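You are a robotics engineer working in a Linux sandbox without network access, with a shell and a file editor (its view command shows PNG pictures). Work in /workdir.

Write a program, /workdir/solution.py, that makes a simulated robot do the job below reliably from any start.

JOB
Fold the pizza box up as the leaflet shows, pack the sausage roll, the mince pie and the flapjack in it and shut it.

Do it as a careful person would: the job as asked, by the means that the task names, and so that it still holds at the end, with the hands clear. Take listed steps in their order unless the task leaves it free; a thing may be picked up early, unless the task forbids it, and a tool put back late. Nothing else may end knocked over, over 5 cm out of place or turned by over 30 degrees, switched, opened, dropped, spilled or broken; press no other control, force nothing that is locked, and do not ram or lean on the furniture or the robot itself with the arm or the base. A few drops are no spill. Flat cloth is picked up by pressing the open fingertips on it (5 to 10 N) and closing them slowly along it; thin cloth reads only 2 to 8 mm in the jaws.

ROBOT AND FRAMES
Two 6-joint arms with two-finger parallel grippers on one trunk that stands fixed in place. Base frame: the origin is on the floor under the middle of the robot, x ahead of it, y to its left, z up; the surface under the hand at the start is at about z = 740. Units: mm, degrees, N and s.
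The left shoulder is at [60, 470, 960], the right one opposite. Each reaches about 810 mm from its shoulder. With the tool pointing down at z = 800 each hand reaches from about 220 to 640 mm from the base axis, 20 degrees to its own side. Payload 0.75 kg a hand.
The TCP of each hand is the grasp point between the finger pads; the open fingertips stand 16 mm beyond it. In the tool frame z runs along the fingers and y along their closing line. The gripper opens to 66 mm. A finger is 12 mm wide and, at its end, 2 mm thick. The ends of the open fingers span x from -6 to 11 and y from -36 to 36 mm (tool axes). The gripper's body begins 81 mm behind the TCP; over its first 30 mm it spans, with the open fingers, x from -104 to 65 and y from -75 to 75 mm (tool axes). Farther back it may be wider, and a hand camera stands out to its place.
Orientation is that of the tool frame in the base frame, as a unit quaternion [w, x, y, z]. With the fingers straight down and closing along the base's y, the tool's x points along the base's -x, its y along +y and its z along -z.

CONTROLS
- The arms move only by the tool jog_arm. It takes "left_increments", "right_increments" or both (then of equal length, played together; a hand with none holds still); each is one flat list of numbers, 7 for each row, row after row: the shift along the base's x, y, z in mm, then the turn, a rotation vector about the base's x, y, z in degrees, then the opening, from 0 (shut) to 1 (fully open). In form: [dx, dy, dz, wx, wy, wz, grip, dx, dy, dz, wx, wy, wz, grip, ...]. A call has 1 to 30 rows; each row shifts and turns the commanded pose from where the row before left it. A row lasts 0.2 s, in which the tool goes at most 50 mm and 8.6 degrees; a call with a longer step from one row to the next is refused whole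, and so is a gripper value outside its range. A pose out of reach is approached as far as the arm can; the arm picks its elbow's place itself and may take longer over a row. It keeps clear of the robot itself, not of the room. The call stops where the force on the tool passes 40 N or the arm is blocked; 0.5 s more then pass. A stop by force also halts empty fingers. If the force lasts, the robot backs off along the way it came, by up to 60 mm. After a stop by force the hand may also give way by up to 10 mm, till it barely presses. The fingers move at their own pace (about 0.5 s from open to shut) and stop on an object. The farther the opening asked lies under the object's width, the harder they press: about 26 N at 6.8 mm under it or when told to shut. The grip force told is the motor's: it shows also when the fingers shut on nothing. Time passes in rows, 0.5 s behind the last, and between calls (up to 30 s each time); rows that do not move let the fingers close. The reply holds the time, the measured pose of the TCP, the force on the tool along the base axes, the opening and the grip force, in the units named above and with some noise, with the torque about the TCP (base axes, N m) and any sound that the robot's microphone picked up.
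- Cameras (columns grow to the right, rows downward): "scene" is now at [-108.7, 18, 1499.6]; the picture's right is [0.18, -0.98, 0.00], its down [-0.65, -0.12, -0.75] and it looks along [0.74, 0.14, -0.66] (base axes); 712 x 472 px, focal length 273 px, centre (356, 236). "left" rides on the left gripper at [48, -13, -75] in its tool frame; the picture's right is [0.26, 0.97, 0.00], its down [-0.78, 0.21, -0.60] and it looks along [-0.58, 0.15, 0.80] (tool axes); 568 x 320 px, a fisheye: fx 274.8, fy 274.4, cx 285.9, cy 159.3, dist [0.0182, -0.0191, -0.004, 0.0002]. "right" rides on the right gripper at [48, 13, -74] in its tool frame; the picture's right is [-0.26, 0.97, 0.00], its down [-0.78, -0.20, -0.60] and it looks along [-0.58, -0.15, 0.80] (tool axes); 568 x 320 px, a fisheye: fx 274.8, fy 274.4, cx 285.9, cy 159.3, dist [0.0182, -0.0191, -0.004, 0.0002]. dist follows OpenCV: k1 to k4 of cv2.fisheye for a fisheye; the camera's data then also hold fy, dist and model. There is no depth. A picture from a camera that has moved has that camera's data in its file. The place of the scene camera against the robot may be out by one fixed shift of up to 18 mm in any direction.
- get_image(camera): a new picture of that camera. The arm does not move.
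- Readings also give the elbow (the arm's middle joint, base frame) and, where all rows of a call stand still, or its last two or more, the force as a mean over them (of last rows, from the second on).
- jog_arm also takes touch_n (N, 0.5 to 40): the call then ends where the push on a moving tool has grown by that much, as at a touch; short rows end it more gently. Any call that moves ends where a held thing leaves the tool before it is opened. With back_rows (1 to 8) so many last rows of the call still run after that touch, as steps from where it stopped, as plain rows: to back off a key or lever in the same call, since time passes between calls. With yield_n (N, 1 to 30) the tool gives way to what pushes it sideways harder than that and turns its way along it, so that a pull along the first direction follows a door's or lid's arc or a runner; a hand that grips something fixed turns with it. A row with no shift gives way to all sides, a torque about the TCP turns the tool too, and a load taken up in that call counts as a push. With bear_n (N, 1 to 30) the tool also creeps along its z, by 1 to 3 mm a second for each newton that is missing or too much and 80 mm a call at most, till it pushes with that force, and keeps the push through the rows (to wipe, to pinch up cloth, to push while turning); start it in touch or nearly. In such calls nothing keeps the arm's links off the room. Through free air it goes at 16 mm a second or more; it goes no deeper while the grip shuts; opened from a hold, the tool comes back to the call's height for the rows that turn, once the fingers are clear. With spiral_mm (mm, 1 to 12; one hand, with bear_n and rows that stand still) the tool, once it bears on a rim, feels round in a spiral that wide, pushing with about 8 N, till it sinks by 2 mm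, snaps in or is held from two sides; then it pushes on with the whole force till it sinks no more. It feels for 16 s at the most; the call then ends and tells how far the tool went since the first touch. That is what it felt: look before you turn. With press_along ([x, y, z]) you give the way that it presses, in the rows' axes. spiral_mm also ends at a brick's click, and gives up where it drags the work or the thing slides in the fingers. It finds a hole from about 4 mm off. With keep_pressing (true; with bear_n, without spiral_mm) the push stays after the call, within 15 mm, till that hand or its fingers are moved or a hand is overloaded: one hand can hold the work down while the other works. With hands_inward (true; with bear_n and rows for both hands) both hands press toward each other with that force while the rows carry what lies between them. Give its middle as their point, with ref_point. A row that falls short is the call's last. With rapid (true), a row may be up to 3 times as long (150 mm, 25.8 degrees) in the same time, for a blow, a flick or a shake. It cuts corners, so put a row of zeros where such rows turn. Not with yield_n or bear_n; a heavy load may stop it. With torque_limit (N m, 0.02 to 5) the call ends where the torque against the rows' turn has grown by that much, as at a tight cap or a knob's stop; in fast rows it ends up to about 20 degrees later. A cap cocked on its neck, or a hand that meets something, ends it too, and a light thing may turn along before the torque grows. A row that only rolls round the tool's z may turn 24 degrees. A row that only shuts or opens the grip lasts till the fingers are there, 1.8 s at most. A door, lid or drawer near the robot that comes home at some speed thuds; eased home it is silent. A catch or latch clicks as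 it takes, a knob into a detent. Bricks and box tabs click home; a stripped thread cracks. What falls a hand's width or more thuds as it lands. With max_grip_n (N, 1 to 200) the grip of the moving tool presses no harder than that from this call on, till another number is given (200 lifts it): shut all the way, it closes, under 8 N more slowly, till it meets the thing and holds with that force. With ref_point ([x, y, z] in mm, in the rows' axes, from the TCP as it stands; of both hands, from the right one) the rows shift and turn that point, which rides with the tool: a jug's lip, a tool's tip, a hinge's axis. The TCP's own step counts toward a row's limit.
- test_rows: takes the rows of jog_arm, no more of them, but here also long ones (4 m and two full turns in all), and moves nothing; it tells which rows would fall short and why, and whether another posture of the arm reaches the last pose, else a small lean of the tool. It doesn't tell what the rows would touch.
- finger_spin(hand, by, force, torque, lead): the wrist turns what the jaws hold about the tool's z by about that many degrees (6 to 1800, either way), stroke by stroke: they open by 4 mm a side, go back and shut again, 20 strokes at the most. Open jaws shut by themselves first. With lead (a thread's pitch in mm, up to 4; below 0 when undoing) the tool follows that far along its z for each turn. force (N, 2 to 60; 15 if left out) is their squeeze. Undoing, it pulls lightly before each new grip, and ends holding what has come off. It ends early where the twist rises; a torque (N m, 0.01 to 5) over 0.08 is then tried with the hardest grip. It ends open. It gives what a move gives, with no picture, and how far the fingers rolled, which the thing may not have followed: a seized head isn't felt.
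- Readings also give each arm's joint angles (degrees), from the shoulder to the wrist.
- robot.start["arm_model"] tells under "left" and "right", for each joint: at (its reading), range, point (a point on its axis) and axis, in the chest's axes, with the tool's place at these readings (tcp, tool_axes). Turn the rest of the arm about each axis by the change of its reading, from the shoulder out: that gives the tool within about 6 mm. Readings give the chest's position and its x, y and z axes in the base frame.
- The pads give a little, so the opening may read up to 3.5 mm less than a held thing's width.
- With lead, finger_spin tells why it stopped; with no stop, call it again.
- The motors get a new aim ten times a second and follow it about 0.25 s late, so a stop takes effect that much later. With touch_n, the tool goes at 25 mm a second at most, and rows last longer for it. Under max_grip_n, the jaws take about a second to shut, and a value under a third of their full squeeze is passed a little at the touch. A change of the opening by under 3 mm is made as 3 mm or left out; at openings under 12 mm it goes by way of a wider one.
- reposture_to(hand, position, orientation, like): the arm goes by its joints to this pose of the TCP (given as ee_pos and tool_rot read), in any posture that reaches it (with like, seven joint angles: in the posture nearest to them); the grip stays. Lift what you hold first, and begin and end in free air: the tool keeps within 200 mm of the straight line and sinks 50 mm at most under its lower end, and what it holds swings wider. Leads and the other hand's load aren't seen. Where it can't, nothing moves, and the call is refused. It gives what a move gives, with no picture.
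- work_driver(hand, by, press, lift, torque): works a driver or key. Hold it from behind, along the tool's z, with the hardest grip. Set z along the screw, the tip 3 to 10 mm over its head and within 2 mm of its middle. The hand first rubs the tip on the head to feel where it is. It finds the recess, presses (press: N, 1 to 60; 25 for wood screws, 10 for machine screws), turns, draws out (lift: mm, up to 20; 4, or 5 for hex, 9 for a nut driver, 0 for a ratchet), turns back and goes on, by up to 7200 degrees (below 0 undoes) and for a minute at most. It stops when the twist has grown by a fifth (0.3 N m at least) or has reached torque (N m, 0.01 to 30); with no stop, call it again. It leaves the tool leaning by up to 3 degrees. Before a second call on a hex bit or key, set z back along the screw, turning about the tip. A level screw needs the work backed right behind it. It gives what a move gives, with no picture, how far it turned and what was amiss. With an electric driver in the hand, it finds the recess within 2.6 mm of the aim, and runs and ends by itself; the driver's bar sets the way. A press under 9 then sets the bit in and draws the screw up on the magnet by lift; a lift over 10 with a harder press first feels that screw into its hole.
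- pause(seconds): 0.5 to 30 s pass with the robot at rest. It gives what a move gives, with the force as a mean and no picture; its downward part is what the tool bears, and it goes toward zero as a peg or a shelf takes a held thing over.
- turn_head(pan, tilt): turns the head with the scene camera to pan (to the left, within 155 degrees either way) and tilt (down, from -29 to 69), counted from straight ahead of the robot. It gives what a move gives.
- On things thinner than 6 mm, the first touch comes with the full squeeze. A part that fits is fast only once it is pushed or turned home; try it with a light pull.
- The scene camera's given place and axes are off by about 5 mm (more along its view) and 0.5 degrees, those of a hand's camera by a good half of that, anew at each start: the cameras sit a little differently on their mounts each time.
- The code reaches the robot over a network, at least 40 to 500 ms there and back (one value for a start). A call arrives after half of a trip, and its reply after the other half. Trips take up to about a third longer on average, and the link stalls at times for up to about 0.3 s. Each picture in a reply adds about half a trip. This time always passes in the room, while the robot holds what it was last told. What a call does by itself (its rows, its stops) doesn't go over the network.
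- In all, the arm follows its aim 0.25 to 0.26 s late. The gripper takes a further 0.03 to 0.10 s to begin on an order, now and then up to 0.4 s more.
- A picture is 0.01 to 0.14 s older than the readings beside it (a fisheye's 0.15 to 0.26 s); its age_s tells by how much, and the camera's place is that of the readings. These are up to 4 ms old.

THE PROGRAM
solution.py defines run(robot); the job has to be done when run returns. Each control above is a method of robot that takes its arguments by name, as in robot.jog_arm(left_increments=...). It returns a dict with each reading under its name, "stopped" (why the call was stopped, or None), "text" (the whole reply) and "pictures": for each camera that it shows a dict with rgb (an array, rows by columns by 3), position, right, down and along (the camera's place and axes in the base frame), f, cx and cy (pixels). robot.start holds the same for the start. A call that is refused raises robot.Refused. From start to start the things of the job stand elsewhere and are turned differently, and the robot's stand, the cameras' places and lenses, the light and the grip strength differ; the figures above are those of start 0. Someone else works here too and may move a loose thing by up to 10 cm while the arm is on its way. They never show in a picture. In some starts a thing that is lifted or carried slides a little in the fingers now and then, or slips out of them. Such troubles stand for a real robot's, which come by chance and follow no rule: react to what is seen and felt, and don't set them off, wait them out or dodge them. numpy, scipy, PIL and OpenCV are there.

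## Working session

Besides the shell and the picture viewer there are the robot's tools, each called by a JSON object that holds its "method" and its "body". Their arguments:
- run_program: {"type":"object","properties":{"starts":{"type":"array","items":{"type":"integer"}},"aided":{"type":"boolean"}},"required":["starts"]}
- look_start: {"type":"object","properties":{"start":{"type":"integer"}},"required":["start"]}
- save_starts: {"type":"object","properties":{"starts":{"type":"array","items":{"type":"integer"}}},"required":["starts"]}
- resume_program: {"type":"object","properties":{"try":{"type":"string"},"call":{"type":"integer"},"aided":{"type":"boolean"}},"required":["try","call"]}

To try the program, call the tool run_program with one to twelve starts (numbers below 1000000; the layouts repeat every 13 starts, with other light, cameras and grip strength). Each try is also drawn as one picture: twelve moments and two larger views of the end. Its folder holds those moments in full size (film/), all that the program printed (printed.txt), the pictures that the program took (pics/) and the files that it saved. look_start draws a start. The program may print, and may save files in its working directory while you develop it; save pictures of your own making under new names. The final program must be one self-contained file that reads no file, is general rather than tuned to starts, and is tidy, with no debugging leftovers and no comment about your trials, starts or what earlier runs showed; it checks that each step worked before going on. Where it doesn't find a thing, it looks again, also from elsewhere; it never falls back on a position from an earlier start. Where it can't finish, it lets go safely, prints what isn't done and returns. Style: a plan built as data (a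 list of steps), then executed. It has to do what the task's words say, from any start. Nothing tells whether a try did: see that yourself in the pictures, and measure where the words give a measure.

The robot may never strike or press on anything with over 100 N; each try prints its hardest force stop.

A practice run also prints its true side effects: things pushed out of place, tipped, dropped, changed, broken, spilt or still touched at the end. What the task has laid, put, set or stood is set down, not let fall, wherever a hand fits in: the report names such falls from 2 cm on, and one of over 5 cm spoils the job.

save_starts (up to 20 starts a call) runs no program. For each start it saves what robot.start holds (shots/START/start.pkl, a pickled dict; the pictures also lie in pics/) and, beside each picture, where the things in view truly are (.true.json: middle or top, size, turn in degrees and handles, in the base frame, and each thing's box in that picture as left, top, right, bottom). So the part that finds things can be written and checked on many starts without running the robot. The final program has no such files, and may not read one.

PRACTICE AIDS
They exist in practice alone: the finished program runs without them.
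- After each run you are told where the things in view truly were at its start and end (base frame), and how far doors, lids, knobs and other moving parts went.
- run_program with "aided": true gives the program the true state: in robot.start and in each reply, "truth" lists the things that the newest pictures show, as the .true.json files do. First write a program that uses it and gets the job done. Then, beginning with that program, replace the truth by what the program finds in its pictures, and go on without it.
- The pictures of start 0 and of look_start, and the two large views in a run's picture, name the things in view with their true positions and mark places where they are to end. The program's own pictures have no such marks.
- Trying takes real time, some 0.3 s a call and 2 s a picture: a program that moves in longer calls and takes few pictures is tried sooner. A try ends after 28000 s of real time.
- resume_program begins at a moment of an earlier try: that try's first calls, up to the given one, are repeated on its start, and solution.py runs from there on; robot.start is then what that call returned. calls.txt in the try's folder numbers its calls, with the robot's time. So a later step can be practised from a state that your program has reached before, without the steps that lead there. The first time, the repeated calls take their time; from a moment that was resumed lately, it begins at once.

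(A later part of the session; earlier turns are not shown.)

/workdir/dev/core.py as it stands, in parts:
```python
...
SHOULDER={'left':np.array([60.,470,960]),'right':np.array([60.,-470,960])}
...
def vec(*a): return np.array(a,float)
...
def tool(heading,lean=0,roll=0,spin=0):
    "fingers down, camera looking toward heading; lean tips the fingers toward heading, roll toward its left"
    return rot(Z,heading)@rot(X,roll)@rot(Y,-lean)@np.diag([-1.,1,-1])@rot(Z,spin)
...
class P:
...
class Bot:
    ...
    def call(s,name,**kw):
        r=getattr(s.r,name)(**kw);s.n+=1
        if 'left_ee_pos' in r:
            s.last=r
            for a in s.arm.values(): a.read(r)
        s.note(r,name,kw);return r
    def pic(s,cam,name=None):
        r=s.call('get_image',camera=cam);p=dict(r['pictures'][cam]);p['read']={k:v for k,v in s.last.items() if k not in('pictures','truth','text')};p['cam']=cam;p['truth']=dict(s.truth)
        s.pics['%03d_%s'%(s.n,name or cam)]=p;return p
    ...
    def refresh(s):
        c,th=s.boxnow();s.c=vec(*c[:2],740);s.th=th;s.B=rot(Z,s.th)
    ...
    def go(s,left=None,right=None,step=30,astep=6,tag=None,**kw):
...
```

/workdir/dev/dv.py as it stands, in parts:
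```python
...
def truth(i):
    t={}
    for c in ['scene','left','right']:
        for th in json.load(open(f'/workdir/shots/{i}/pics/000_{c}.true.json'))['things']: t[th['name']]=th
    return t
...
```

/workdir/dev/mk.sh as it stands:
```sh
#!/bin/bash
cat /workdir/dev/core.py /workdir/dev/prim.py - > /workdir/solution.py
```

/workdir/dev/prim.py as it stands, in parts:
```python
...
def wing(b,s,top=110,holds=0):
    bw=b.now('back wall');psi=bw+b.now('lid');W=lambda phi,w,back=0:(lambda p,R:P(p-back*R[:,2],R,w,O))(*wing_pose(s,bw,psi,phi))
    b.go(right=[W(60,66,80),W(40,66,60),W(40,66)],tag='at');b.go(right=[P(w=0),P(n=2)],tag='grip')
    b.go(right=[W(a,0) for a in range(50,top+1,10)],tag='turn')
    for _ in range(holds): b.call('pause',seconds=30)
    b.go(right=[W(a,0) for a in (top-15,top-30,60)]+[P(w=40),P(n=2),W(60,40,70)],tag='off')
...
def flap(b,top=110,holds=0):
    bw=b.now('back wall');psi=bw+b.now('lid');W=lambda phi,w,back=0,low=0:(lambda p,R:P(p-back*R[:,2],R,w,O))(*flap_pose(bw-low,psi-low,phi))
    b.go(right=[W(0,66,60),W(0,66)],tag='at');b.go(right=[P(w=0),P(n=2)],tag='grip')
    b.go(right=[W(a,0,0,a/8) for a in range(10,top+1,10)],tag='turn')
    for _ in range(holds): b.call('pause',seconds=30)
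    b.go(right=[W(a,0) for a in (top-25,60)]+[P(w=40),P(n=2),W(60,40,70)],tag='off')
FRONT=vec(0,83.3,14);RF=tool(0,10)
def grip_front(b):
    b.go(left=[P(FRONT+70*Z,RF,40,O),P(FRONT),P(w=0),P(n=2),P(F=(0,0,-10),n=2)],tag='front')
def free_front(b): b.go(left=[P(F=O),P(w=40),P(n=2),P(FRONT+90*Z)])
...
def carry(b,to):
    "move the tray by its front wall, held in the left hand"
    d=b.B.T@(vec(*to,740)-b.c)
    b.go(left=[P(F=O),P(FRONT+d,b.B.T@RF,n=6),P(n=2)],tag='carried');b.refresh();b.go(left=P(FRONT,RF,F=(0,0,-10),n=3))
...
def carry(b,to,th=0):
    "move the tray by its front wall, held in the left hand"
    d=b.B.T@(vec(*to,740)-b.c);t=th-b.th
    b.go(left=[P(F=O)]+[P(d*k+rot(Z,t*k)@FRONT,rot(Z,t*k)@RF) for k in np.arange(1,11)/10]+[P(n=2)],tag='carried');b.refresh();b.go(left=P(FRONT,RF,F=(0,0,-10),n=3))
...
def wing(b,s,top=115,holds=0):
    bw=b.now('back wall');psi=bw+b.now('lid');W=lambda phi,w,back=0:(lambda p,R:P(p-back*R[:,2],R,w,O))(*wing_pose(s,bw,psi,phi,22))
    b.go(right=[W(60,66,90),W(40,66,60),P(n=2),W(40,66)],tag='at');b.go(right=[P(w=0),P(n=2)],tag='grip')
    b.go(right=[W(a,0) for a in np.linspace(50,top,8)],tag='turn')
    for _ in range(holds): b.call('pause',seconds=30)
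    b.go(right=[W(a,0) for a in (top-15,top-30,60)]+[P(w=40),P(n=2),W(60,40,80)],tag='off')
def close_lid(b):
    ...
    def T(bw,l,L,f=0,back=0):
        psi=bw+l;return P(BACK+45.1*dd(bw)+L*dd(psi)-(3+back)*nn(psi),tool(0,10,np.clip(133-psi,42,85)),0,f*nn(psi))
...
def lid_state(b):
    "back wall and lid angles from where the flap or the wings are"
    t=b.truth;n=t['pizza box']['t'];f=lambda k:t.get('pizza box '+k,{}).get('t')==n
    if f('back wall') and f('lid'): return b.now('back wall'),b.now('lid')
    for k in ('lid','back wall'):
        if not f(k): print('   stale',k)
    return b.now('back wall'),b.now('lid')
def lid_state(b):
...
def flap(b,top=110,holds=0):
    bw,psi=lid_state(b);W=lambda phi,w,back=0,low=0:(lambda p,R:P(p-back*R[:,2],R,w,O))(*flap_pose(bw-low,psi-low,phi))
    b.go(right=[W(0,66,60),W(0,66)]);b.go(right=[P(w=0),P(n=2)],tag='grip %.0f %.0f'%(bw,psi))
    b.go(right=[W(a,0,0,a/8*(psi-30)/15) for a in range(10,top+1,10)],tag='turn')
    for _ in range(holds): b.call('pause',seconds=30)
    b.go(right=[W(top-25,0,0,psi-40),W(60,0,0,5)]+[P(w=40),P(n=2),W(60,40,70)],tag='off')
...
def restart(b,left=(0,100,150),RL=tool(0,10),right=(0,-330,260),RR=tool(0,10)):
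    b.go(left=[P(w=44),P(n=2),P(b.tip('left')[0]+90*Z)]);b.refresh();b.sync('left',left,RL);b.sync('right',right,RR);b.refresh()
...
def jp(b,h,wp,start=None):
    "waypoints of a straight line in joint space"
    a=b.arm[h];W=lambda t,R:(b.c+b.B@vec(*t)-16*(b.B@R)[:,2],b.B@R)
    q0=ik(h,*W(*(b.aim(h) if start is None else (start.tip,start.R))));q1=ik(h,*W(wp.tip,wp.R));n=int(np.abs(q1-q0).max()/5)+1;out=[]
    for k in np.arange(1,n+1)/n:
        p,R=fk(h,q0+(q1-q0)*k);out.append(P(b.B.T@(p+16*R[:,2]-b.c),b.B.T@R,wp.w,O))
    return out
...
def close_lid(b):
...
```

```bash
cd /workdir; for r in 043 044; do echo == $r; cat runs/${r}*/printed.txt | cut -c1-200 | tail -40; done; cat dev/fit0.py dev/cal1.py dev/dv.py
```

```text
== 043
#3 front l [ 0.4 83.1 15.1] e [ 0.4 -0.2  1.1] F [ 1 -1 16] w 8.4 32.8 box 1,1,2 +0° t0 rbe=-11
#4 carried l [-22.  164.5  16.3] e [ 1.  -2.3  2.3] F [ 6 -7 -4] w 8.4 33.0 box -22,86,2 +1° t0 
hold dz 6.1
#9 beside r [ -90.  -123.    13.3] e [ 0.9 -1.8 -0.9] F [-2 -4  3] w 40.2 0.0 box 0,0,1 +0° t0 lbe=-1 rbe=-11
#10 ear r [-32.3 -61.9  16.2] e [-2.3  1.3  2. ] F [-2 -9  3] w 39.9 0.1 box 0,0,1 +0° t0 lbe=-1 rbe=162
     box -1,-0,1 +0° t0 lbe=-1 rbe=168
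#12 off r [ -27.8 -138.1   65.6] e [ 0.2  0.1 -0.6] F [ 5  6 -6] w 40.2 0.1 box -1,-0,1 +0° t0 lbe=-1 rbe=101
hold dz -0.5
#17 beside r [  90.4 -121.4   14.4] e [-0.5 -0.2  0.2] F [-9 -6  4] w 40.2 0.1 box -3,-0,1 +1° t0 lbe=-1 llw=1 rbe=101
#18 ear r [ 33.2 -65.8  15. ] e [ 3.1 -2.6  0.8] F [-7 -8  4] w 39.9 0.1 box -2,1,1 +2° t0 lbe=145 llw=1 rbe=101
     box -2,1,1 +2° t0 lbe=156 llw=1 rbe=101
#20 off r [  28.1 -137.7   66.5] e [0.2 0.5 0.4] F [ 7  6 -5] w 40.2 0.1 box -2,1,1 +2° t0 lbe=93 llw=1 rbe=101
#24 front l [ 1.3 81.7 14.9] e [ 1.3 -1.6  0.9] F [ 2 -3 14] w 8.4 33.2 box 0,3,2 +0° t0 lbe=93 rbe=101
#25 tipped l [ 0.3 85.4 15.3] e [ 0.3 -0.9  0.6] F [ 6 -6 -2] w 8.4 33.3 box -1,6,18 +0° t11 lbe=93 rbe=101
#25 tipped r [   1.1 -337.1  114.2] e [ 1.1 -0.4  0.8] F [ 1 -1  4] w 66.0 0.0 box -1,6,18 +0° t11 lbe=93 rbe=101
#26 under r [  -1.7 -276.1   43.8] e [-1.7  0.7 -0.6] F [-5 -2  2] w 66.0 0.0 box -1,7,19 +0° t11 llw=1 l=-3 rbe=101
#27 lowered l [ 1.1 85.5 14.8] e [1.1 2.2 0.8] F [-3  6 17] w 8.4 33.3 box 0,7,1 +0° t0 llw=1 l=6 rbe=101
#27 lowered r [   0.9 -275.2   42.9] e [ 0.9 -2.4 -0.9] F [-4 -5  3] w 66.0 0.1 box 0,7,1 +0° t0 llw=1 l=6 rbe=101
#28 up r [ -1.2 -37.8 236.7] e [-1.2  1.6 -0.1] F [-6 -9 -1] w 66.0 0.2 box 0,7,2 +0° t0 llw=1 l=14 lf=2 rbe=101
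#29 off r [  -1.2 -287.4  205.5] e [-1.2  0.4 -1.2] F [ 1  0 -5] w 66.0 0.0 box 0,7,1 +0° t0 lbe=93 l=2 lf=2 rbe=101
MARK 30 [381.  44. 740.] 1.072881419087551 0.0 37.66755864369268
== 044
#4 front l [ 0.4 82.2 14. ] e [ 0.4 -1.1 -0. ] F [ 0  0 14] w 8.4 33.0 box 0,4,1 +0° t0 bw=28 lbe=93 lf=1 rbe=101
#7 grip 28 29 r [  93.4 -224.1   92.3] e [-0.5  0.3 -1. ] F [1 0 2] w 1.8 33.2 box 0,0,1 +0° t0 llw=37 l=2 lf=1 rbe=101
#8 turn r [  67.1 -217.7   99.3] e [-0.6  3.9  0.9] F [ 9  6 -4] w 1.8 33.5 box -2,-1,2 -1° t0 llw=113 l=2 lf=1 rbe=101
#9 off r [ 102.7 -275.8  155.8] e [-0.3 -1.6 -0.6] F [ 1  0 -6] w 39.9 0.0 box -1,-1,2 +0° t0 llw=56 lf=1 rbe=101
  JOINT LIMIT right [ 33.  -10.5 154.1  93.8  24.4 177.8]
  #11 right hand out of reach, approached as far as the arm can: row 14 (row 14: joint 6 at its end (1 is at the shoulder); short by 5.0 mm and 2.0 degrees)
#12 grip 27 29 r [-109.7 -271.3  141.7] e [-1.2  0.5 -0.7] F [0 2 1] w 0.0 26.0 box -1,-1,2 +0° t0 l=1 lf=1 rbe=101
  JOINT LIMIT right [ 35.6  -5.2 150.8  98.4  23.1 177. ]
  JOINT LIMIT right [ 39.7   5.  144.6 107.6  22.  175.7]
  #13 right hand out of reach, approached as far as the arm can: row 1 (row 1: joint 6 at its end (1 is at the shoulder); short by 19.0 mm and 1.0 degrees)
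#13 turn r [-110.1 -269.8  137.6] e [0. 0. 0.] F [-2 -4  2] w 0.0 25.6 box -1,-1,2 +0° t0 l=1 lf=1 rbe=101
#14 off r [-103.4 -274.2  153.5] e [-0.4  1.  -1.7] F [ 6  4 -4] w 39.9 0.0 box -1,-1,2 +0° t0 lf=1 rbe=101
#17 grip 24 24 r [  -1.1 -286.9   90.8] e [-1.1  1.4 -1.9] F [-2 -3  4] w 1.8 33.1 box -1,-1,1 +0° t0 llw=56 lf=2 rbe=101
#18 turn r [  -0.8 -257.6  110.8] e [-0.8 -1.1 -1.7] F [-5 -9  3] w 1.8 32.9 box 1,-1,1 +1° t0 llw=56 l=3 lf=109 rbe=101
#19 off r [ -22.9 -282.8  164.9] e [ 1.1  0.6 -1.5] F [ 0  0 -5] w 39.9 0.0 box 0,0,2 +1° t0 lf=54 rbe=101
#22 carried l [66.2 14.2 14.5] e [7.3 5.3 0.5] F [-4  6  1] w 9.0 33.1 box 23,-58,2 -32° t0 bw=21 lbe=93 llw=56 lf=54 rbe=101
MARK 23 [405.  -9. 740.] -30.334463324857467 (np.float64(20.595471165299507), np.float64(20.795471165299507))
  JOINT LIMIT right [  11.7    5.   147.4  111.8   60.4 -177.4]
  JOINT LIMIT right [ 10.9  10.6 146.3 112.4  67.6 175.4]
  #26 right hand out of reach, approached as far as the arm can: row 13 (row 13: joint 6 at its end (1 is at the shoulder); short by 8.0 mm and 6.0 degrees)
#26 behind r [  84.  -214.2  199.2] e [0. 0. 0.] F [-1 -1  4] w 59.7 0.1 box 0,0,1 +0° t0 lbe=93 llw=56 lf=54 rbe=101
  JOINT LIMIT right [ 18.8  21.2 133.2 107.   60.5 176. ]
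  JOINT LIMIT right [  19.9   19.   132.   104.6   56.6 -179.1]
  #27 right hand out of reach, approached as far as the arm can: row 1 (row 1: joint 6 at its end (1 is at the shoulder); short by 26.0 mm and 6.0 degrees)
#27 68 r [  84.1 -214.6  199.1] e [0. 0. 0.] F [-3 -1  3] w 65.7 0.0 box 0,0,1 +0° t0 lbe=93 llw=56 lf=54 rbe=101
#30 beside l [-69.4 -25.1 147.5] e [1.6 1.  1.4] F [ 9 -8 -2] w 65.7 0.1 box 0,0,1 +0° t0 bw=21 lbe=93 llw=56 lf=54 rbe=101
#31 squeeze l [-52.8 -13.5 144.3] e [ 7.2 10.1  0.9] F [-8  6 -1] w 38.1 0.0 box 0,0,1 +0° t0 bw=21 lbe=93 llw=56 rbe=101
#31 squeeze r [ 39.7 -19.8 140. ] e [-20.3   3.8  -3.3] F [ 7 14 -3] w 37.8 0.1 box 0,0,1 +0° t0 bw=21 lbe=93 llw=56 rbe=101
#33 41 l [-53.8  15.6 116.1] e [6.2 8.7 1.8] F [10 -6 -3] w 38.1 0.0 box 0,0,1 +0° t0 bw=21 lbe=93 llw=56 rbe=101
#33 41 r [ 37.1  10.  110.4] e [-22.9   3.1  -3.9] F [ -6 -16   1] w 37.8 0.1 box 0,0,1 +0° t0 bw=21 lbe=93 llw=56 rbe=101
EXIT UNREACHABLE right [465.  -25.2 838.9]
import sys;sys.path.insert(0,'/workdir/dev')
from dv import *
import core
from scipy.optimize import least_squares
from scipy.ndimage import map_coordinates,gaussian_filter,minimum_filter
# half outline polylines (u>=0), walking from the front to the back
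POLY=[[(0,182),(24,182)],[(28,185),(61,185)],[(65,182),(77,182),(80,139)],[(85,140),(114,140),(125,120),(125,86)],[(127,82),(127,-82)],[(125,-86),(125,-115),(114,-134),(85,-134)],
 [(80,-137),(92,-146),(103,-159),(113,-178),(113,-276),(80,-290)],[(75,-297),(61,-331),(0,-331)]]
def samples(poly,gap=4):
    P=[];N=[];I=[];k=0
    for pl in poly:
        for j in range(len(pl)-1):
            a,b=np.array(pl[j],float),np.array(pl[j+1],float);L=np.linalg.norm(b-a);n=max(2,int(L/gap));d=(b-a)/L
            for t in (np.arange(n)+.5)/n:
                if min(t,1-t)*L<1.5: continue
                for s in (1,-1):
                    P.append([s*(a+t*(b-a))[0],(a+t*(b-a))[1],3]);N.append([-s*d[1],d[0],0]);I.append((k+j,t,s))
        k+=len(pl)
    return np.array(P),np.array(N),I
def moved(p,x):
    R=Rot.from_rotvec(x[3:]/100).as_matrix();q=dict(p);q['position']=p['position']+x[:3]
    for k in ('right','down','along'): q[k]=R@p[k]
    return q
def find(p,P,N,rng):
    g=gaussian_filter(p['rgb'].astype(float)@[.2,.8,0],.7);dark=minimum_filter(g,5)<70
    a=project(p,P);T=np.cross(N,[0,0,1]);t=project(p,P+T)-a;t/=np.linalg.norm(t,axis=1)[:,None];n=np.c_[t[:,1],-t[:,0]];n*=np.sign(((project(p,P+N)-a)*n).sum(1))[:,None]
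    s=np.arange(-rng-2,rng+2.1,.5);Q=a[:,None]+s[None,:,None]*n[:,None]
    v=map_coordinates(np.log(g+5),[Q[...,1],Q[...,0]],order=1,cval=np.nan);dk=map_coordinates(dark*1.,[Q[...,1],Q[...,0]],order=1,cval=1)>0
    d=v[:,:-4]-v[:,4:];d[dk[:,:-4]|dk[:,4:]]=0;d=np.nan_to_num(d);i=d[:,1:-1].argmax(1)+1;r=np.arange(len(i))
    c=d[r,i];l=d[r,i-1];h=d[r,i+1];off=s[2:-2][i]+.25*np.clip((l-h)/(l-2*c+h-1e-9),-1,1)
    ok=(c>.07)&(l>0)&(h>0)&(c>=l)&(c>=h)
    return a+off[:,None]*n,n,ok
def track(p,P,N,rngs=(25,15,8,4,3)):
    x=np.zeros(6)
    for rng in rngs:
        m,n,ok=find(moved(p,x),P,N,rng)
        f=lambda x:np.r_[((project(moved(p,x),P[ok])-m[ok])*n[ok]).sum(1),x*.05]
        x=least_squares(f,x,loss='cauchy',f_scale=max(.5,rng/6)).x
    r=f(x)[:-6]
    return x,m,n,ok,r
def inbox(p,c,y):
    R=Rot.from_euler('z',-y).as_matrix();q=dict(p);q['position']=R@(p['position']-[c[0],c[1],740])
    for k in ('right','down','along'): q[k]=R@p[k]
    return q
if __name__=='__main__':
    o=pickle.load(open('runs/004_start4/out.pkl','rb'));c,y=boxpose(truth(4));print(c,np.degrees(y))
    pics=[inbox(p,c,y) for p in o['pics'].values()]
    V=np.array([v for pl in POLY for v in pl],float);V0=V.copy()
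    def polys(V):
        out=[];k=0
        for pl in POLY: out.append(V[k:k+len(pl)]);k+=len(pl)
        return out
    cur=list(pics)
    for it in range(3):
        P,N,I=samples(polys(V));obs=[]
        for k,p in enumerate(cur):
            x,m,n,ok,r=track(p,P,N,(25,15,8,4,3) if it==0 else (5,3));cur[k]=moved(p,x);obs.append((m,n,ok))
        i0=np.array([i[0] for i in I]);t=np.array([i[1] for i in I])[:,None];s=np.array([i[2] for i in I])
        def f(z):
            W=z[:V.size].reshape(-1,2);Pp=W[i0]*(1-t)+W[i0+1]*t;Pp=np.c_[Pp[:,0]*s,Pp[:,1],0*s+3]
            res=[((project(moved(p,z[V.size+6*k:V.size+6*k+6]),Pp[ok])-m[ok])*n[ok]).sum(1) for k,(p,(m,n,ok)) in enumerate(zip(cur,obs))]
            return np.concatenate(res+[(W-V0).ravel()*.3,z[V.size:]*.02])
        z=least_squares(f,np.r_[V.ravel(),np.zeros(6*len(cur))],loss='soft_l1',f_scale=.5,max_nfev=12).x
        V=z[:V.size].reshape(-1,2);cur=[moved(p,z[V.size+6*k:V.size+6*k+6]) for k,p in enumerate(cur)]
        print('rms',np.median(np.abs(f(z))))
    for pl in polys(V): print(pl.round(1).tolist())
    acc=0;w=0
    for p,q in zip(pics,cur):
        Rp=np.c_[p['right'],p['down'],p['along']];Rq=np.c_[q['right'],q['down'],q['along']];dR=Rq@Rp.T
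        pe,Re=core.pose(p['read'],p['cam']);pe=pe-[c[0],c[1],740]
        print(p['cam'][0],core.joints(p['read'],p['cam']).round(),'dTCP',q['position']+dR@(pe-p['position'])-pe,'drot tool',Re.T@core.rotvec(dR))
        im=rectify(q,[0,0],0,s=3,z=3).astype(float);g=cv2.erode(im[...,1],np.ones((15,15)))>75
        ww=g*np.exp(-((np.mgrid[150:-150:-1/3,200:-350:-1/3]-q['position'][:2,None,None])**2).sum(0)/150**2)/q['position'][2]**3
        acc=acc+im*ww[...,None];w=w+ww[...,None]
    im=(acc/(w+1e-30)).astype(np.uint8).copy()
    for u in range(-150,151,10): cv2.line(im,(0,(150-u)*3),(8 if u%50 else 20,(150-u)*3),(0,0,255))
    for v in range(-350,201,10): cv2.line(im,((200-v)*3,0),((200-v)*3,8 if v%50 else 20),(0,0,255))
    Image.fromarray(im).save('pics/mosaic.png');pickle.dump((pics,cur),open('dev/cal4.pkl','wb'))
import sys;sys.path.insert(0,'/workdir/dev')
from dv import *
from core import *
import fit0
from scipy.optimize import least_squares
np.set_printoptions(precision=2,suppress=True,linewidth=170)
POLY=[[(0,181.6),(24,181.6)],[(29,184.6),(60,184.6)],[(65,181.6),(75.6,181.6),(78.7,139)],[(85,142.1),(114,142.1),(124.3,122.2),(124.3,86)],[(126.4,82),(126.4,-82)],[(124.7,-86),(124.7,-115.4),(114.6,-135.9),(85,-135.9)],
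 [(82,-139),(92.1,-144.6),(104,-158.9),(114.2,-178.4),(114.2,-274.2),(82,-287.3)],[(71.5,-298),(60.5,-332.3),(0,-332.3)]]
P,N,I=fit0.samples(POLY)
pics,cur=pickle.load(open('dev/cal4.pkl','rb'));c,y=boxpose(truth(4));c=vec(c[0],c[1],740)
Rb=Rot.from_euler('z',y).as_matrix()
def grav(h,q):
    p,R,Pj,A=chain(h,q);m=[0,.8,.4,.3,.2,.6];cm=[Pj[0],(Pj[1]+Pj[2])/2,(Pj[2]+Pj[3])/2,(Pj[3]+Pj[4])/2,(Pj[4]+Pj[5])/2,Pj[5]]
    return np.array([sum(A[j]@np.cross(cm[k]-Pj[j],vec(0,0,-9.81*m[k])) for k in range(j,6)) for j in range(6)])/1000
D={h:[] for h in HANDS};prev={}
for k,(p,q) in enumerate(zip(pics,cur)):
    h=p['cam'];qq=joints(p['read'],h);dr=np.sign(qq-prev.get(h,qq));prev[h]=qq
    if k in (2,12): continue
    x,m,n,ok,r=fit0.track(q,P,N,(3,3));good=np.where(ok)[0][np.abs(r)<1]
    pe,Re=pose(p['read'],h);qq=ik(h,pe,Re,qq)
    cp=Re.T@(Rb@p['position']+c-pe);cR=Re.T@Rb@np.c_[p['right'],p['down'],p['along']]
    D[h].append(dict(p=p,q=qq,dr=dr,g=grav(h,qq),cp=cp,cR=cR,P=P[good]@Rb.T+c,m=m[good],n=n[good],F=np.array(p['read'][h+'_force'])))
def cam(h,d,z,e=0):
    pt,Rt=fk(h,d['q']+z[:6]+z[12:18]*d['g']+z[18:24]*d['dr']+e);C=Rt@from_rotvec(z[9:12])@d['cR']
    return dict(d['p'],position=pt+Rt@(d['cp']+z[6:9])+z[24:27],right=C[:,0],down=C[:,1],along=C[:,2])
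for h in HANDS:
  for name,sg,sb in (('off',1e-4,1e-4),('sag',.5,1e-4),('sag+bl',.5,.5)):
    sig=np.r_[[5]*6,[2]*3,[.3]*3,[sg]*6,[sb]*6,[.5]*3]
    def res(d,z,e=0): return ((project(cam(h,d,z,e),d['P'])-d['m'])*d['n']).sum(1)
    f=lambda z:np.concatenate([res(d,z*sig)/np.sqrt(len(d['P']))*4 for d in D[h]]+[z])
    z=least_squares(f,np.zeros(27)).x*sig
    print(h,name,'rms px',np.array([np.sqrt(np.mean(res(d,z)**2)) for d in D[h]]));print('   ',z[:6],z[6:12],z[12:18],z[18:24])
    if name!='off':
      for d in D[h]:
        e=least_squares(lambda e:np.r_[res(d,z,e)/np.sqrt(len(d['P']))*30,e/.3],np.zeros(6)).x
        if name=='sag':print('      e',e,'dTCP',jac(h,d['q'])[:3]@np.radians(e),np.sqrt(np.mean(res(d,z,e)**2)).round(2),d['dr'])
import json,pickle,numpy as np,cv2
from PIL import Image
from scipy.spatial.transform import Rotation as Rot
np.set_printoptions(precision=2,suppress=True,linewidth=160)
def project(p,X):
    d=X-p['position']; x=d@p['right'];y=d@p['down'];z=d@p['along']
    if p.get('model')=='fisheye':
        r=np.hypot(x,y)+1e-9; th=np.arctan2(r,z);k=p['dist'];t2=th*th
        s=th*(1+t2*(k[0]+t2*(k[1]+t2*(k[2]+t2*k[3]))))/r
        return np.stack([p['cx']+p['f']*x*s,p['cy']+p['fy']*y*s],-1)
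    return np.stack([p['cx']+p['f']*x/z,p['cy']+p['f']*y/z],-1)
def truth(i):
    t={}
    for c in ['scene','left','right']:
        for th in json.load(open(f'/workdir/shots/{i}/pics/000_{c}.true.json'))['things']: t[th['name']]=th
    return t
def boxpose(t):
    b=t['pizza box']; c=np.array(b['centre']);y=np.radians(b['yaw']-180);num=0;den=0
    for n,th in t.items():
        if 'pivot' in th and 'ear' not in n and 'wing' not in n:
            d=(np.array(th['pivot'])-c)[:2]; a=np.arctan2(d[1],d[0])-y; a=(a+np.pi/4)%(np.pi/2)-np.pi/4
            num+=a*(d@d);den+=d@d
    return c,y+num/den
def rectify(p,c,y,ur=(-150,150),vr=(-350,200),s=2,z=743):
    v,u=np.meshgrid(np.arange(vr[1],vr[0],-1/s),np.arange(ur[1],ur[0],-1/s))
    X=np.stack([c[0]+u*np.cos(y)-v*np.sin(y),c[1]+u*np.sin(y)+v*np.cos(y),0*u+z],-1)
    q=project(p,X).astype(np.float32)
    return cv2.remap(p['rgb'],q[...,0],q[...,1],cv2.INTER_CUBIC)
```

```bash
cd /workdir; python3 - <<'E'
import sys;sys.path.insert(0,'dev')
from dv import *
t=truth(4)
for k in t:
    if 'pizza' not in k: print(t[k])
for i in range(13):
    t=truth(i);print(i,[(k[:5],[round(x) for x in v['centre'][:2]],round(v['yaw'])) for k,v in t.items() if k in('sausage roll','mince pie','flapjack')])
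E
tail -12 runs/043_start4/calls.txt | cut -c1-150
```

```text
{'name': 'sausage roll', 'centre': [317.0, 378.0, 759.0], 'size': [80.0, 38.0, 22.0], 'yaw': -167.0, 'tilt': 0, 'foot_top_z': [748.0, 770.0], 'box': [506, -11, 550, 61]}
{'name': 'mince pie', 'centre': [330.0, 294.0, 759.0], 'size': [55.0, 55.0, 22.0], 'yaw': -171.0, 'tilt': 0, 'foot_top_z': [748.0, 770.0], 'box': [474, 10, 516, 60]}
{'name': 'flapjack', 'centre': [343.0, 210.0, 757.0], 'size': [70.0, 36.0, 19.0], 'yaw': -176.0, 'tilt': 0, 'foot_top_z': [748.0, 767.0], 'box': [430, 16, 469, 77]}
{'name': 'slate board', 'centre': [330.0, 294.0, 744.0], 'size': [160.0, 260.0, 8.0], 'yaw': -171.0, 'tilt': 0, 'foot_top_z': [740.0, 748.0], 'box': [385, -75, 567, 115]}
0 [('sausa', [470, 212], -8), ('mince', [487, 295], -12), ('flapj', [505, 378], -17)]
1 [('sausa', [477, 234], 33), ('mince', [436, 308], 29), ('flapj', [395, 383], 24)]
2 [('sausa', [474, 226], -10), ('mince', [495, 308], -14), ('flapj', [516, 391], -19)]
3 [('sausa', [294, 258], -70), ('mince', [376, 281], -74), ('flapj', [457, 305], -79)]
4 [('sausa', [317, 378], -167), ('mince', [330, 294], -171), ('flapj', [343, 210], -176)]
5 [('sausa', [279, 337], -79), ('mince', [364, 348], -83), ('flapj', [448, 358], -88)]
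6 [('sausa', [341, 336], -112), ('mince', [417, 298], -116), ('flapj', [493, 260], -121)]
7 [('sausa', [401, 244], -16), ('mince', [431, 324], -20), ('flapj', [460, 404], -25)]
8 [('sausa', [274, 274], -73), ('mince', [357, 294], -77), ('flapj', [440, 313], -82)]
9 [('sausa', [339, 256], -85), ('mince', [424, 258], -89), ('flapj', [509, 260], -94)]
10 [('sausa', [356, 329], -109), ('mince', [435, 296], -113), ('flapj', [513, 263], -118)]
11 [('sausa', [430, 252], -24), ('mince', [470, 327], -28), ('flapj', [509, 402], -33)]
12 [('sausa', [546, 7], -20), ('mince', [581, 84], -24), ('flapj', [616, 162], -29)]
111 536.5 s pause
112 539.3 s jog_arm
113 541.1 s jog_arm
114 543.2 s jog_arm
115 546.3 s jog_arm
116 552.3 s jog_arm
117 553.9 s jog_arm
118 555.5 s jog_arm
119 557.1 s jog_arm
120 561.2 s jog_arm
121 565.0 s jog_arm
122 565.1 s get_image
```

```bash
cd /workdir; cat >> dev/prim.py <<'E'
def world(b,tip,R,w=None,n=1): return P(b.B.T@(vec(*tip)-b.c),b.B.T@R,w,O,n=n)
def pack(b,name,width,spot,lean=20):
    b.call('get_image',camera='scene');t=b.truth[name];c=vec(*t['centre'][:2],753)
    d=c-SHOULDER['left'];a0=np.degrees(np.arctan2(d[1],d[0]));hd=a0+(t['yaw']-a0+90)%180-90 if width<50 else t['yaw']+180*round((a0-t['yaw'])/180)
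    R=tool(hd,lean);RB=tool(-90,lean)
    b.go(left=jp(b,'left',world(b,c+90*Z,R,66))+[P(n=2),world(b,c+25*Z,R),P(n=2),world(b,c,R,n=2)],tag='over '+name)
    b.go(left=[P(w=0),P(n=6)],max_grip_n=4,tag='grip');w=b.last['left_width']
    b.go(left=[world(b,c+90*Z,R,n=4)]);b.go(left=jp(b,'left',P((*spot,100),RB,0))+[P(n=2),P((*spot,25),n=4),P(n=2),P((*spot,8),n=3),P(n=2)],tag='down')
    b.go(left=[P(w=min(66,w+9)),P(n=3),P((*spot,100),n=4)],tag='off')
    b.go(left=P(w=66),max_grip_n=200)
E
dev/mk.sh <<'E'
def exp(b):
    restart(b);grip_front(b);b.refresh()
    wing(b,1);wing(b,-1);flap(b);b.refresh()
    b.go(right=jp(b,'right',P((0,-400,300),tool(60,30),66)));free_front(b);b.refresh()
    print('MARK',b.n,b.c,b.th,lid_state(b))
    pack(b,'mince pie',55,(0,-46));pack(b,'sausage roll',38,(30,26));pack(b,'flapjack',36,(-30,26))
    b.go(left=jp(b,'left',P(FRONT+90*Z,RF,40)));b.pic('left');b.refresh();grip_front(b);b.refresh()
    carry(b,(345,-22));b.refresh()
    print('MARK',b.n,b.c,b.th,lid_state(b))
    close_lid(b)
E
sed -i 's/\[{.name.:.pizza box.,.centre.:\[float(sys.argv\[1\]),float(sys.argv\[2\]),741\],.yaw.:180}\]/[{"name":"pizza box","centre":[float(sys.argv[1]),float(sys.argv[2]),741],"yaw":180},{"name":"mince pie","centre":[330,294,759],"yaw":-171},{"name":"sausage roll","centre":[317,378,759],"yaw":-167},{"name":"flapjack","centre":[343,210,759],"yaw":-176}]/' dev/dry.py; python3 dev/dry.py 381 44 28
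```

```text
front l; grip 28 31 r; turn r; off r; grip 28 31 r; turn r; off r; grip 28 31 r; turn r; off r; MARK 19 [381.  44. 740.] 0 (28.0, 31.0)
over mince pie l; grip l; down l; off l; over sausage roll l; grip l; down l; off l; over flapjack l; grip l; down l; off l; front l; carried l; MARK 50 [345. -22. 740.] 0 (28.0, 31.0)
behind r; 68 r; (28.0, 31.0)
beside l; squeeze l; squeeze r; (28.0, 31.0)
41 l; 41 r; (28.0, 31.0)
23 l; 23 r; open l; open r; (28.0, 31.0)
MARK 60
front l; back r; flap l; flap r; in l; level l; level r; home l; free l; free r; box 0,0,1 +0° tNone  (28.0, 31.0)
box 0,0,1 +0° tNone  (28.0, 31.0)
```

{"method": "resume_program", "body": {"try": "043_start4", "call": 121, "aided": true}}

```text
start 4: the program ran to its end; ended at 752 s after 68 calls; force stops 1, the hardest at 45 N; side effects: none; picture: runs/046_start4/film.png
truly, at the start (base frame, mm): pizza box middle [397.0, -62.0, 742.0], turned 180.0 degrees; sausage roll middle [317.0, 378.0, 759.0], turned -167.0 degrees; pizza box inside top [397.0, -63.0, 743.0], turned 180.0 degrees; mince pie middle [330.0, 294.0, 759.0], turned -171.0 degrees; flapjack middle [343.0, 210.0, 757.0], turned -176.0 degrees; pizza box right front ear middle [294.0, 51.0, 742.0], turned to 0.0 degrees (shut 90.0, open 0.0); pizza box right side middle [293.0, -61.0, 742.0], turned to -0.0 degrees (shut 90.0, open 0.0); pizza box front wall middle [398.0, 48.0, 742.0], turned to -0.0 degrees (shut 90.0, open 0.0); pizza box wall top middle [398.0, 74.0, 742.0], turned to 0.0 degrees (shut 90.0, open 0.0); pizza box inner wall middle [398.0, 99.0, 742.0], turned to 0.0 degrees (shut 90.0, open 0.0); slate board middle [330.0, 294.0, 744.0], turned -171.0 degrees; pizza box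 right back ear middle [293.0, -170.0, 742.0], turned to -0.0 degrees (shut 90.0, open 0.0); pizza box back wall middle [397.0, -171.0, 742.0], turned to -0.0 degrees (shut 90.0, open 0.0); pizza box left front ear middle [502.0, 49.0, 742.0], turned to 0.0 degrees (shut 90.0, open 0.0); pizza box left side middle [501.0, -62.0, 742.0], turned to -0.0 degrees (shut 90.0, open 0.0); pizza box left back ear middle [501.0, -171.0, 742.0], turned to -0.0 degrees (shut 90.0, open 0.0)
truly, at the end (base frame, mm): pizza box middle [342.0, -12.0, 741.0], turned 178.0 degrees; sausage roll middle [365.0, 1.0, 754.0], turned 89.0 degrees; pizza box inside top [342.0, -14.0, 743.0], turned 178.0 degrees; mince pie middle [344.0, 305.0, 759.0], turned -171.0 degrees; flapjack middle [308.0, 10.0, 752.0], turned 89.0 degrees; pizza box left side middle [424.0, -14.0, 764.0], turned to 88.8 degrees (shut 90.0, open 0.0); pizza box left back ear middle [396.0, -95.0, 764.0], turned to 93.1 degrees (shut 90.0, open 0.0); pizza box right side middle [260.0, -10.0, 764.0], turned to 88.8 degrees (shut 90.0, open 0.0); pizza box right back ear middle [282.0, -89.0, 764.0], turned to 100.8 degrees (shut 90.0, open 0.0); pizza box wall top middle [344.0, 72.0, 787.0], turned to 80.9 degrees (shut 90.0, open 0.0); pizza box back wall middle [339.0, -119.0, 751.0], turned to 25.1 degrees (shut 90.0, open 0.0); pizza box left front ear middle [397.0, 70.0, 765.0], turned to 89.6 degrees (shut 90.0, open 0.0); pizza box inner wall middle [344.0, 68.0, 765.0], turned to 98.1 degrees (shut 90.0, open 0.0); pizza box right front ear middle [291.0, 73.0, 765.0], turned to 89.6 degrees (shut 90.0, open 0.0); pizza box front wall middle [344.0, 75.0, 764.0], turned to 89.4 degrees (shut 90.0,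 open 0.0); pizza box left lid wing middle [423.0, -211.0, 811.0], turned to 56.1 degrees (shut 90.0, open 0.0)
truly, parts that move: pizza box right front ear turns from 90 (shut) to 0 (open) degrees: 0 at the start, 0 to 89.6 on the way, 89.6 at the end; pizza box right side turns from 90 (shut) to 0 (open) degrees: -0 at the start, -0 to 88.8 on the way, 88.8 at the end; pizza box front wall turns from 90 (shut) to 0 (open) degrees: -0 at the start, -0 to 89.9 on the way, 89.4 at the end; pizza box wall top turns from 90 (shut) to 0 (open) degrees: 0 at the start, 0 to 81.4 on the way, 80.9 at the end; pizza box inner wall turns from 90 (shut) to 0 (open) degrees: 0 at the start, 0 to 99.9 on the way, 98.1 at the end; pizza box right back ear turns from 90 (shut) to 0 (open) degrees: -0 at the start, -0 to 101.1 on the way, 100.8 at the end; pizza box back wall turns from 90 (shut) to 0 (open) degrees: -0 at the start, -0 to 28.1 on the way, 25.1 at the end; pizza box left front ear turns from 90 (shut) to 0 (open) degrees: 0 at the start, 0 to 89.6 on the way, 89.6 at the end
] w 32.7 4.9 box 0,0,1 +0° t0 fw=89 iw=99 llw=56 ls=89 lf=58 rfe=90 rlw=57 rs=89 wt=80
#38 down l [27.8 26.4  6.5] e [-2.2  0.4 -1.5] F [0 1 4] w 32.7 3.5 box 0,0,1 +0° t0 bw=18 fw=89 iw=99 lbe=93 ls=89 rbe=101 rfe=90 rs=89 wt=80
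#39 off l [28.5 26.5 98.6] e [-1.5  0.5 -1.4] F [ 1 -1 -5] w 41.7 0.0 box 0,0,1 +0° t0 bw=18 fw=89 iw=99 lbe=93 ls=89 lf=58 rbe=101 rfe=90 rs=89 wt=80
#43 over flapjack l [-36.9 162.6  11.9] e [-3.  -1.  -1.1] F [0 0 3] w 65.7 0.0 box 0,0,1 +0° t0 bw=18 fw=89 iw=99 lbe=93 ls=89 lf=58 rbe=101 rfe=90 rs=89 wt=80
#44 grip l [-37.2 163.6  11.3] e [-3.2 -0.  -1.7] F [-1  0  5] w 35.7 2.8 box 0,0,1 +0° t0 bw=18 fw=89 iw=99 lbe=93 ls=89 lf=58 rbe=101 rfe=90 rs=89 wt=80
#47 down l [-30.8  27.4   7.1] e [-0.8  1.4 -0.9] F [-2  1  4] w 34.5 3.9 box 0,0,1 +0° t0 bw=18 fw=89 iw=99 lbe=93 ls=89 rbe=101 rfe=90 rs=89 wt=80
#48 off l [-29.1  28.6  97.9] e [ 0.9  2.6 -2.1] F [ 1 -1 -6] w 44.7 0.1 box 0,0,1 +0° t0 bw=18 fw=89 iw=99 lbe=93 ls=89 lf=58 rbe=101 rfe=90 rs=89 wt=80
#52 front l [-1.2 82.4 13. ] e [-1.2 -0.9 -1. ] F [ 0  1 17] w 8.4 33.2 box 0,4,1 +0° t0 bw=19 fw=90 iw=99 lbe=93 ls=89 lf=58 rbe=101 rfe=90 rs=89 wt=81
#53 carried l [-33.7  13.2  13.4] e [ 1.1  2.3 -0.6] F [-4  8  4] w 8.4 33.2 box -32,-65,1 -0° t0 bw=20 fw=90 iw=99 lbe=93 ls=89 lf=58 rbe=101 rfe=90 rs=89 wt=81
MARK 54 [348. -12. 740.] 0.2864693488417416 (np.float64(19.383515444140432), np.float64(19.183515444140433))
  #58 stopped in row 12 (right hand): the force on the tool passed its limit at 45 N (the readings are from after the stop); the commanded pose is now the measured one
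#58 behind r [ 101.  -351.7   52.2] e [0. 0. 0.] F [-3  1  4] w 65.7 0.1 box -1,2,1 +0° t0 fw=90 iw=99 lbe=93 llw=56 ls=89 lf=58 rbe=101 rfe=90 rs=89 wt=81
#60 68 r [ 68.6 -36.2 147.1] e [-4.3  3.4 -4.6] F [-11  -8   1] w 65.7 0.1 box -7,0,2 -2° t0 bw=25 fw=90 iw=99 lbe=93 llw=56 ls=89 rbe=101 rfe=90 rs=89 wt=81
(np.float64(25.106244051478367), np.float64(26.006244051478365))
#63 beside l [-74.4 -44.6 153.7] e [-1.4 -5.   2. ] F [  5 -17   1] w 66.0 0.1 box 0,0,1 +0° t0 bw=25 fw=89 iw=98 lbe=93 llw=56 ls=89 rbe=101 rfe=90 rlw=57 rs=89 wt=81
#64 squeeze l [-40.  -26.2 150.1] e [20.2  6.9  0.9] F [-6 14 -1] w 36.0 0.1 box 0,0,1 +0° t0 bw=25 fw=89 iw=98 lbe=93 llw=56 ls=89 rbe=101 rfe=90 rlw=57 rs=89 wt=81
#64 squeeze r [ 41.5 -21.7 146.6] e [-18.7  11.5  -2.6] F [10  8 -3] w 36.0 0.1 box 0,0,1 +0° t0 bw=25 fw=89 iw=98 lbe=93 llw=56 ls=89 rbe=101 rfe=90 rlw=57 rs=89 wt=81
EXIT no lid
```

```bash
cd /workdir; head -24 runs/046*/printed.txt | cut -c1-130
```

```text
#4 front l [ 0.5 81.8 13.8] e [ 0.5 -1.5 -0.2] F [ 2 -2 13] w 8.4 33.1 box 0,3,2 +0° t0 bw=28 fw=90 iw=100 lbe=93 ls=89 lf=1 rbe=1
#8 grip 28 29 r [  96.6 -224.6   93.8] e [ 2.7 -0.3  0.2] F [-2 -1  3] w 2.1 33.5 box 0,0,1 +0° t0 fw=90 iw=100 lfe=90 llw=37 ls=8
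#9 turn r [  67.9 -218.4  100.8] e [0.2 3.  2.1] F [ 9  2 -4] w 1.8 33.1 box -1,0,1 -0° t0 fw=90 iw=100 lfe=90 llw=112 ls=89 l=5 l
#10 off r [ 100.3 -315.1  174.3] e [-0.2 -1.5  0.1] F [ 1  0 -5] w 39.9 0.1 box -1,0,1 -0° t0 fw=90 iw=100 lfe=90 llw=56 ls=89 lf=
#13 grip 22 27 r [ -93.  -229.7   84.8] e [ 0.9 -1.  -1. ] F [-3 -5  3] w 2.4 33.1 box -1,0,1 -0° t0 fw=90 iw=100 ls=89 l=4 lf=-2 
#14 turn r [ -67.  -229.4   91.3] e [ 0.7 -3.3  0.3] F [-6 -5  4] w 1.8 33.0 box -1,0,1 -0° t0 fw=90 iw=100 llw=56 ls=89 l=7 lf=-2
#15 off r [-100.  -321.5  163. ] e [ 0.5 -0.3  0.1] F [ 6  1 -4] w 39.9 0.1 box -1,0,1 -0° t0 fw=90 iw=100 lbe=93 ls=89 lf=-1 rbe=
#18 grip 16 23 r [  -1.8 -292.5   81. ] e [-1.8  0.3 -0.4] F [-5 -1  5] w 1.8 33.3 box -1,0,1 -0° t0 fw=90 iw=100 lfe=90 llw=56 ls
#19 turn r [  -2.  -257.   107.7] e [-2.   0.1 -0.7] F [ -7 -10   2] w 1.8 33.2 box 0,1,1 +1° t0 fw=90 iw=100 lfe=90 llw=56 ls=89 
#20 off r [  -5.2 -290.8  159.6] e [ 0.9 -0.1  0.6] F [ 1  1 -5] w 39.9 0.2 box 0,0,2 +0° t0 fw=90 iw=100 lfe=90 ls=89 lf=58 rbe=1
MARK 22 [380.  47. 740.] 1.072881419087551 (np.float64(18.5071193566794), np.float64(18.3071193566794))
#25 over mince pie l [-44.6 247.3  14.1] e [ 0.8 -0.6  1.1] F [0 0 4] w 66.0 0.1 box 0,0,1 +0° t0 fw=89 iw=99 ls=89 lf=58 rbe=101 
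  #26 stopped in row 4 (left hand): the held thing left the tool; the commanded pose is now the measured one
#26 grip l [-44.1 248.4  12.9] e [0. 0. 0.] F [0 1 1] w 32.7 0.1 box 0,0,1 +0° t0 fw=89 iw=99 ls=89 lf=58 rbe=101 rfe=90 rlw=57 rs
#29 down l [ -1.7 -45.7   6.7] e [-1.7  0.3 -1.3] F [0 0 4] w 0.0 3.5 box 0,0,1 +0° t0 bw=18 fw=89 iw=99 lbe=93 ls=89 rbe=101 rfe=
#30 off l [ -1.7 -44.6 100.8] e [-1.7  1.4  0.8] F [-1  0 -6] w 41.4 0.0 box 0,0,1 +0° t0 bw=18 fw=89 iw=99 lbe=93 ls=89 rbe=101 r
#34 over sausage roll l [-57.9 332.8  13.2] e [-1.1  0.6  0.2] F [1 0 2] w 66.0 0.0 box 0,0,1 +0° t0 fw=89 iw=99 llw=56 ls=89 lf=5
#35 grip l [-59.1 332.   11.7] e [-2.3 -0.1 -1.3] F [0 0 1] w 32.7 4.9 box 0,0,1 +0° t0 fw=89 iw=99 llw=56 ls=89 lf=58 rfe=90 rlw=
#38 down l [27.8 26.4  6.5] e [-2.2  0.4 -1.5] F [0 1 4] w 32.7 3.5 box 0,0,1 +0° t0 bw=18 fw=89 iw=99 lbe=93 ls=89 rbe=101 rfe=90
#39 off l [28.5 26.5 98.6] e [-1.5  0.5 -1.4] F [ 1 -1 -5] w 41.7 0.0 box 0,0,1 +0° t0 bw=18 fw=89 iw=99 lbe=93 ls=89 lf=58 rbe=10
#43 over flapjack l [-36.9 162.6  11.9] e [-3.  -1.  -1.1] F [0 0 3] w 65.7 0.0 box 0,0,1 +0° t0 bw=18 fw=89 iw=99 lbe=93 ls=89 lf
#44 grip l [-37.2 163.6  11.3] e [-3.2 -0.  -1.7] F [-1  0  5] w 35.7 2.8 box 0,0,1 +0° t0 bw=18 fw=89 iw=99 lbe=93 ls=89 lf=58 rb
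#47 down l [-30.8  27.4   7.1] e [-0.8  1.4 -0.9] F [-2  1  4] w 34.5 3.9 box 0,0,1 +0° t0 bw=18 fw=89 iw=99 lbe=93 ls=89 rbe=101 
#48 off l [-29.1  28.6  97.9] e [ 0.9  2.6 -2.1] F [ 1 -1 -6] w 44.7 0.1 box 0,0,1 +0° t0 bw=18 fw=89 iw=99 lbe=93 ls=89 lf=58 rbe
```

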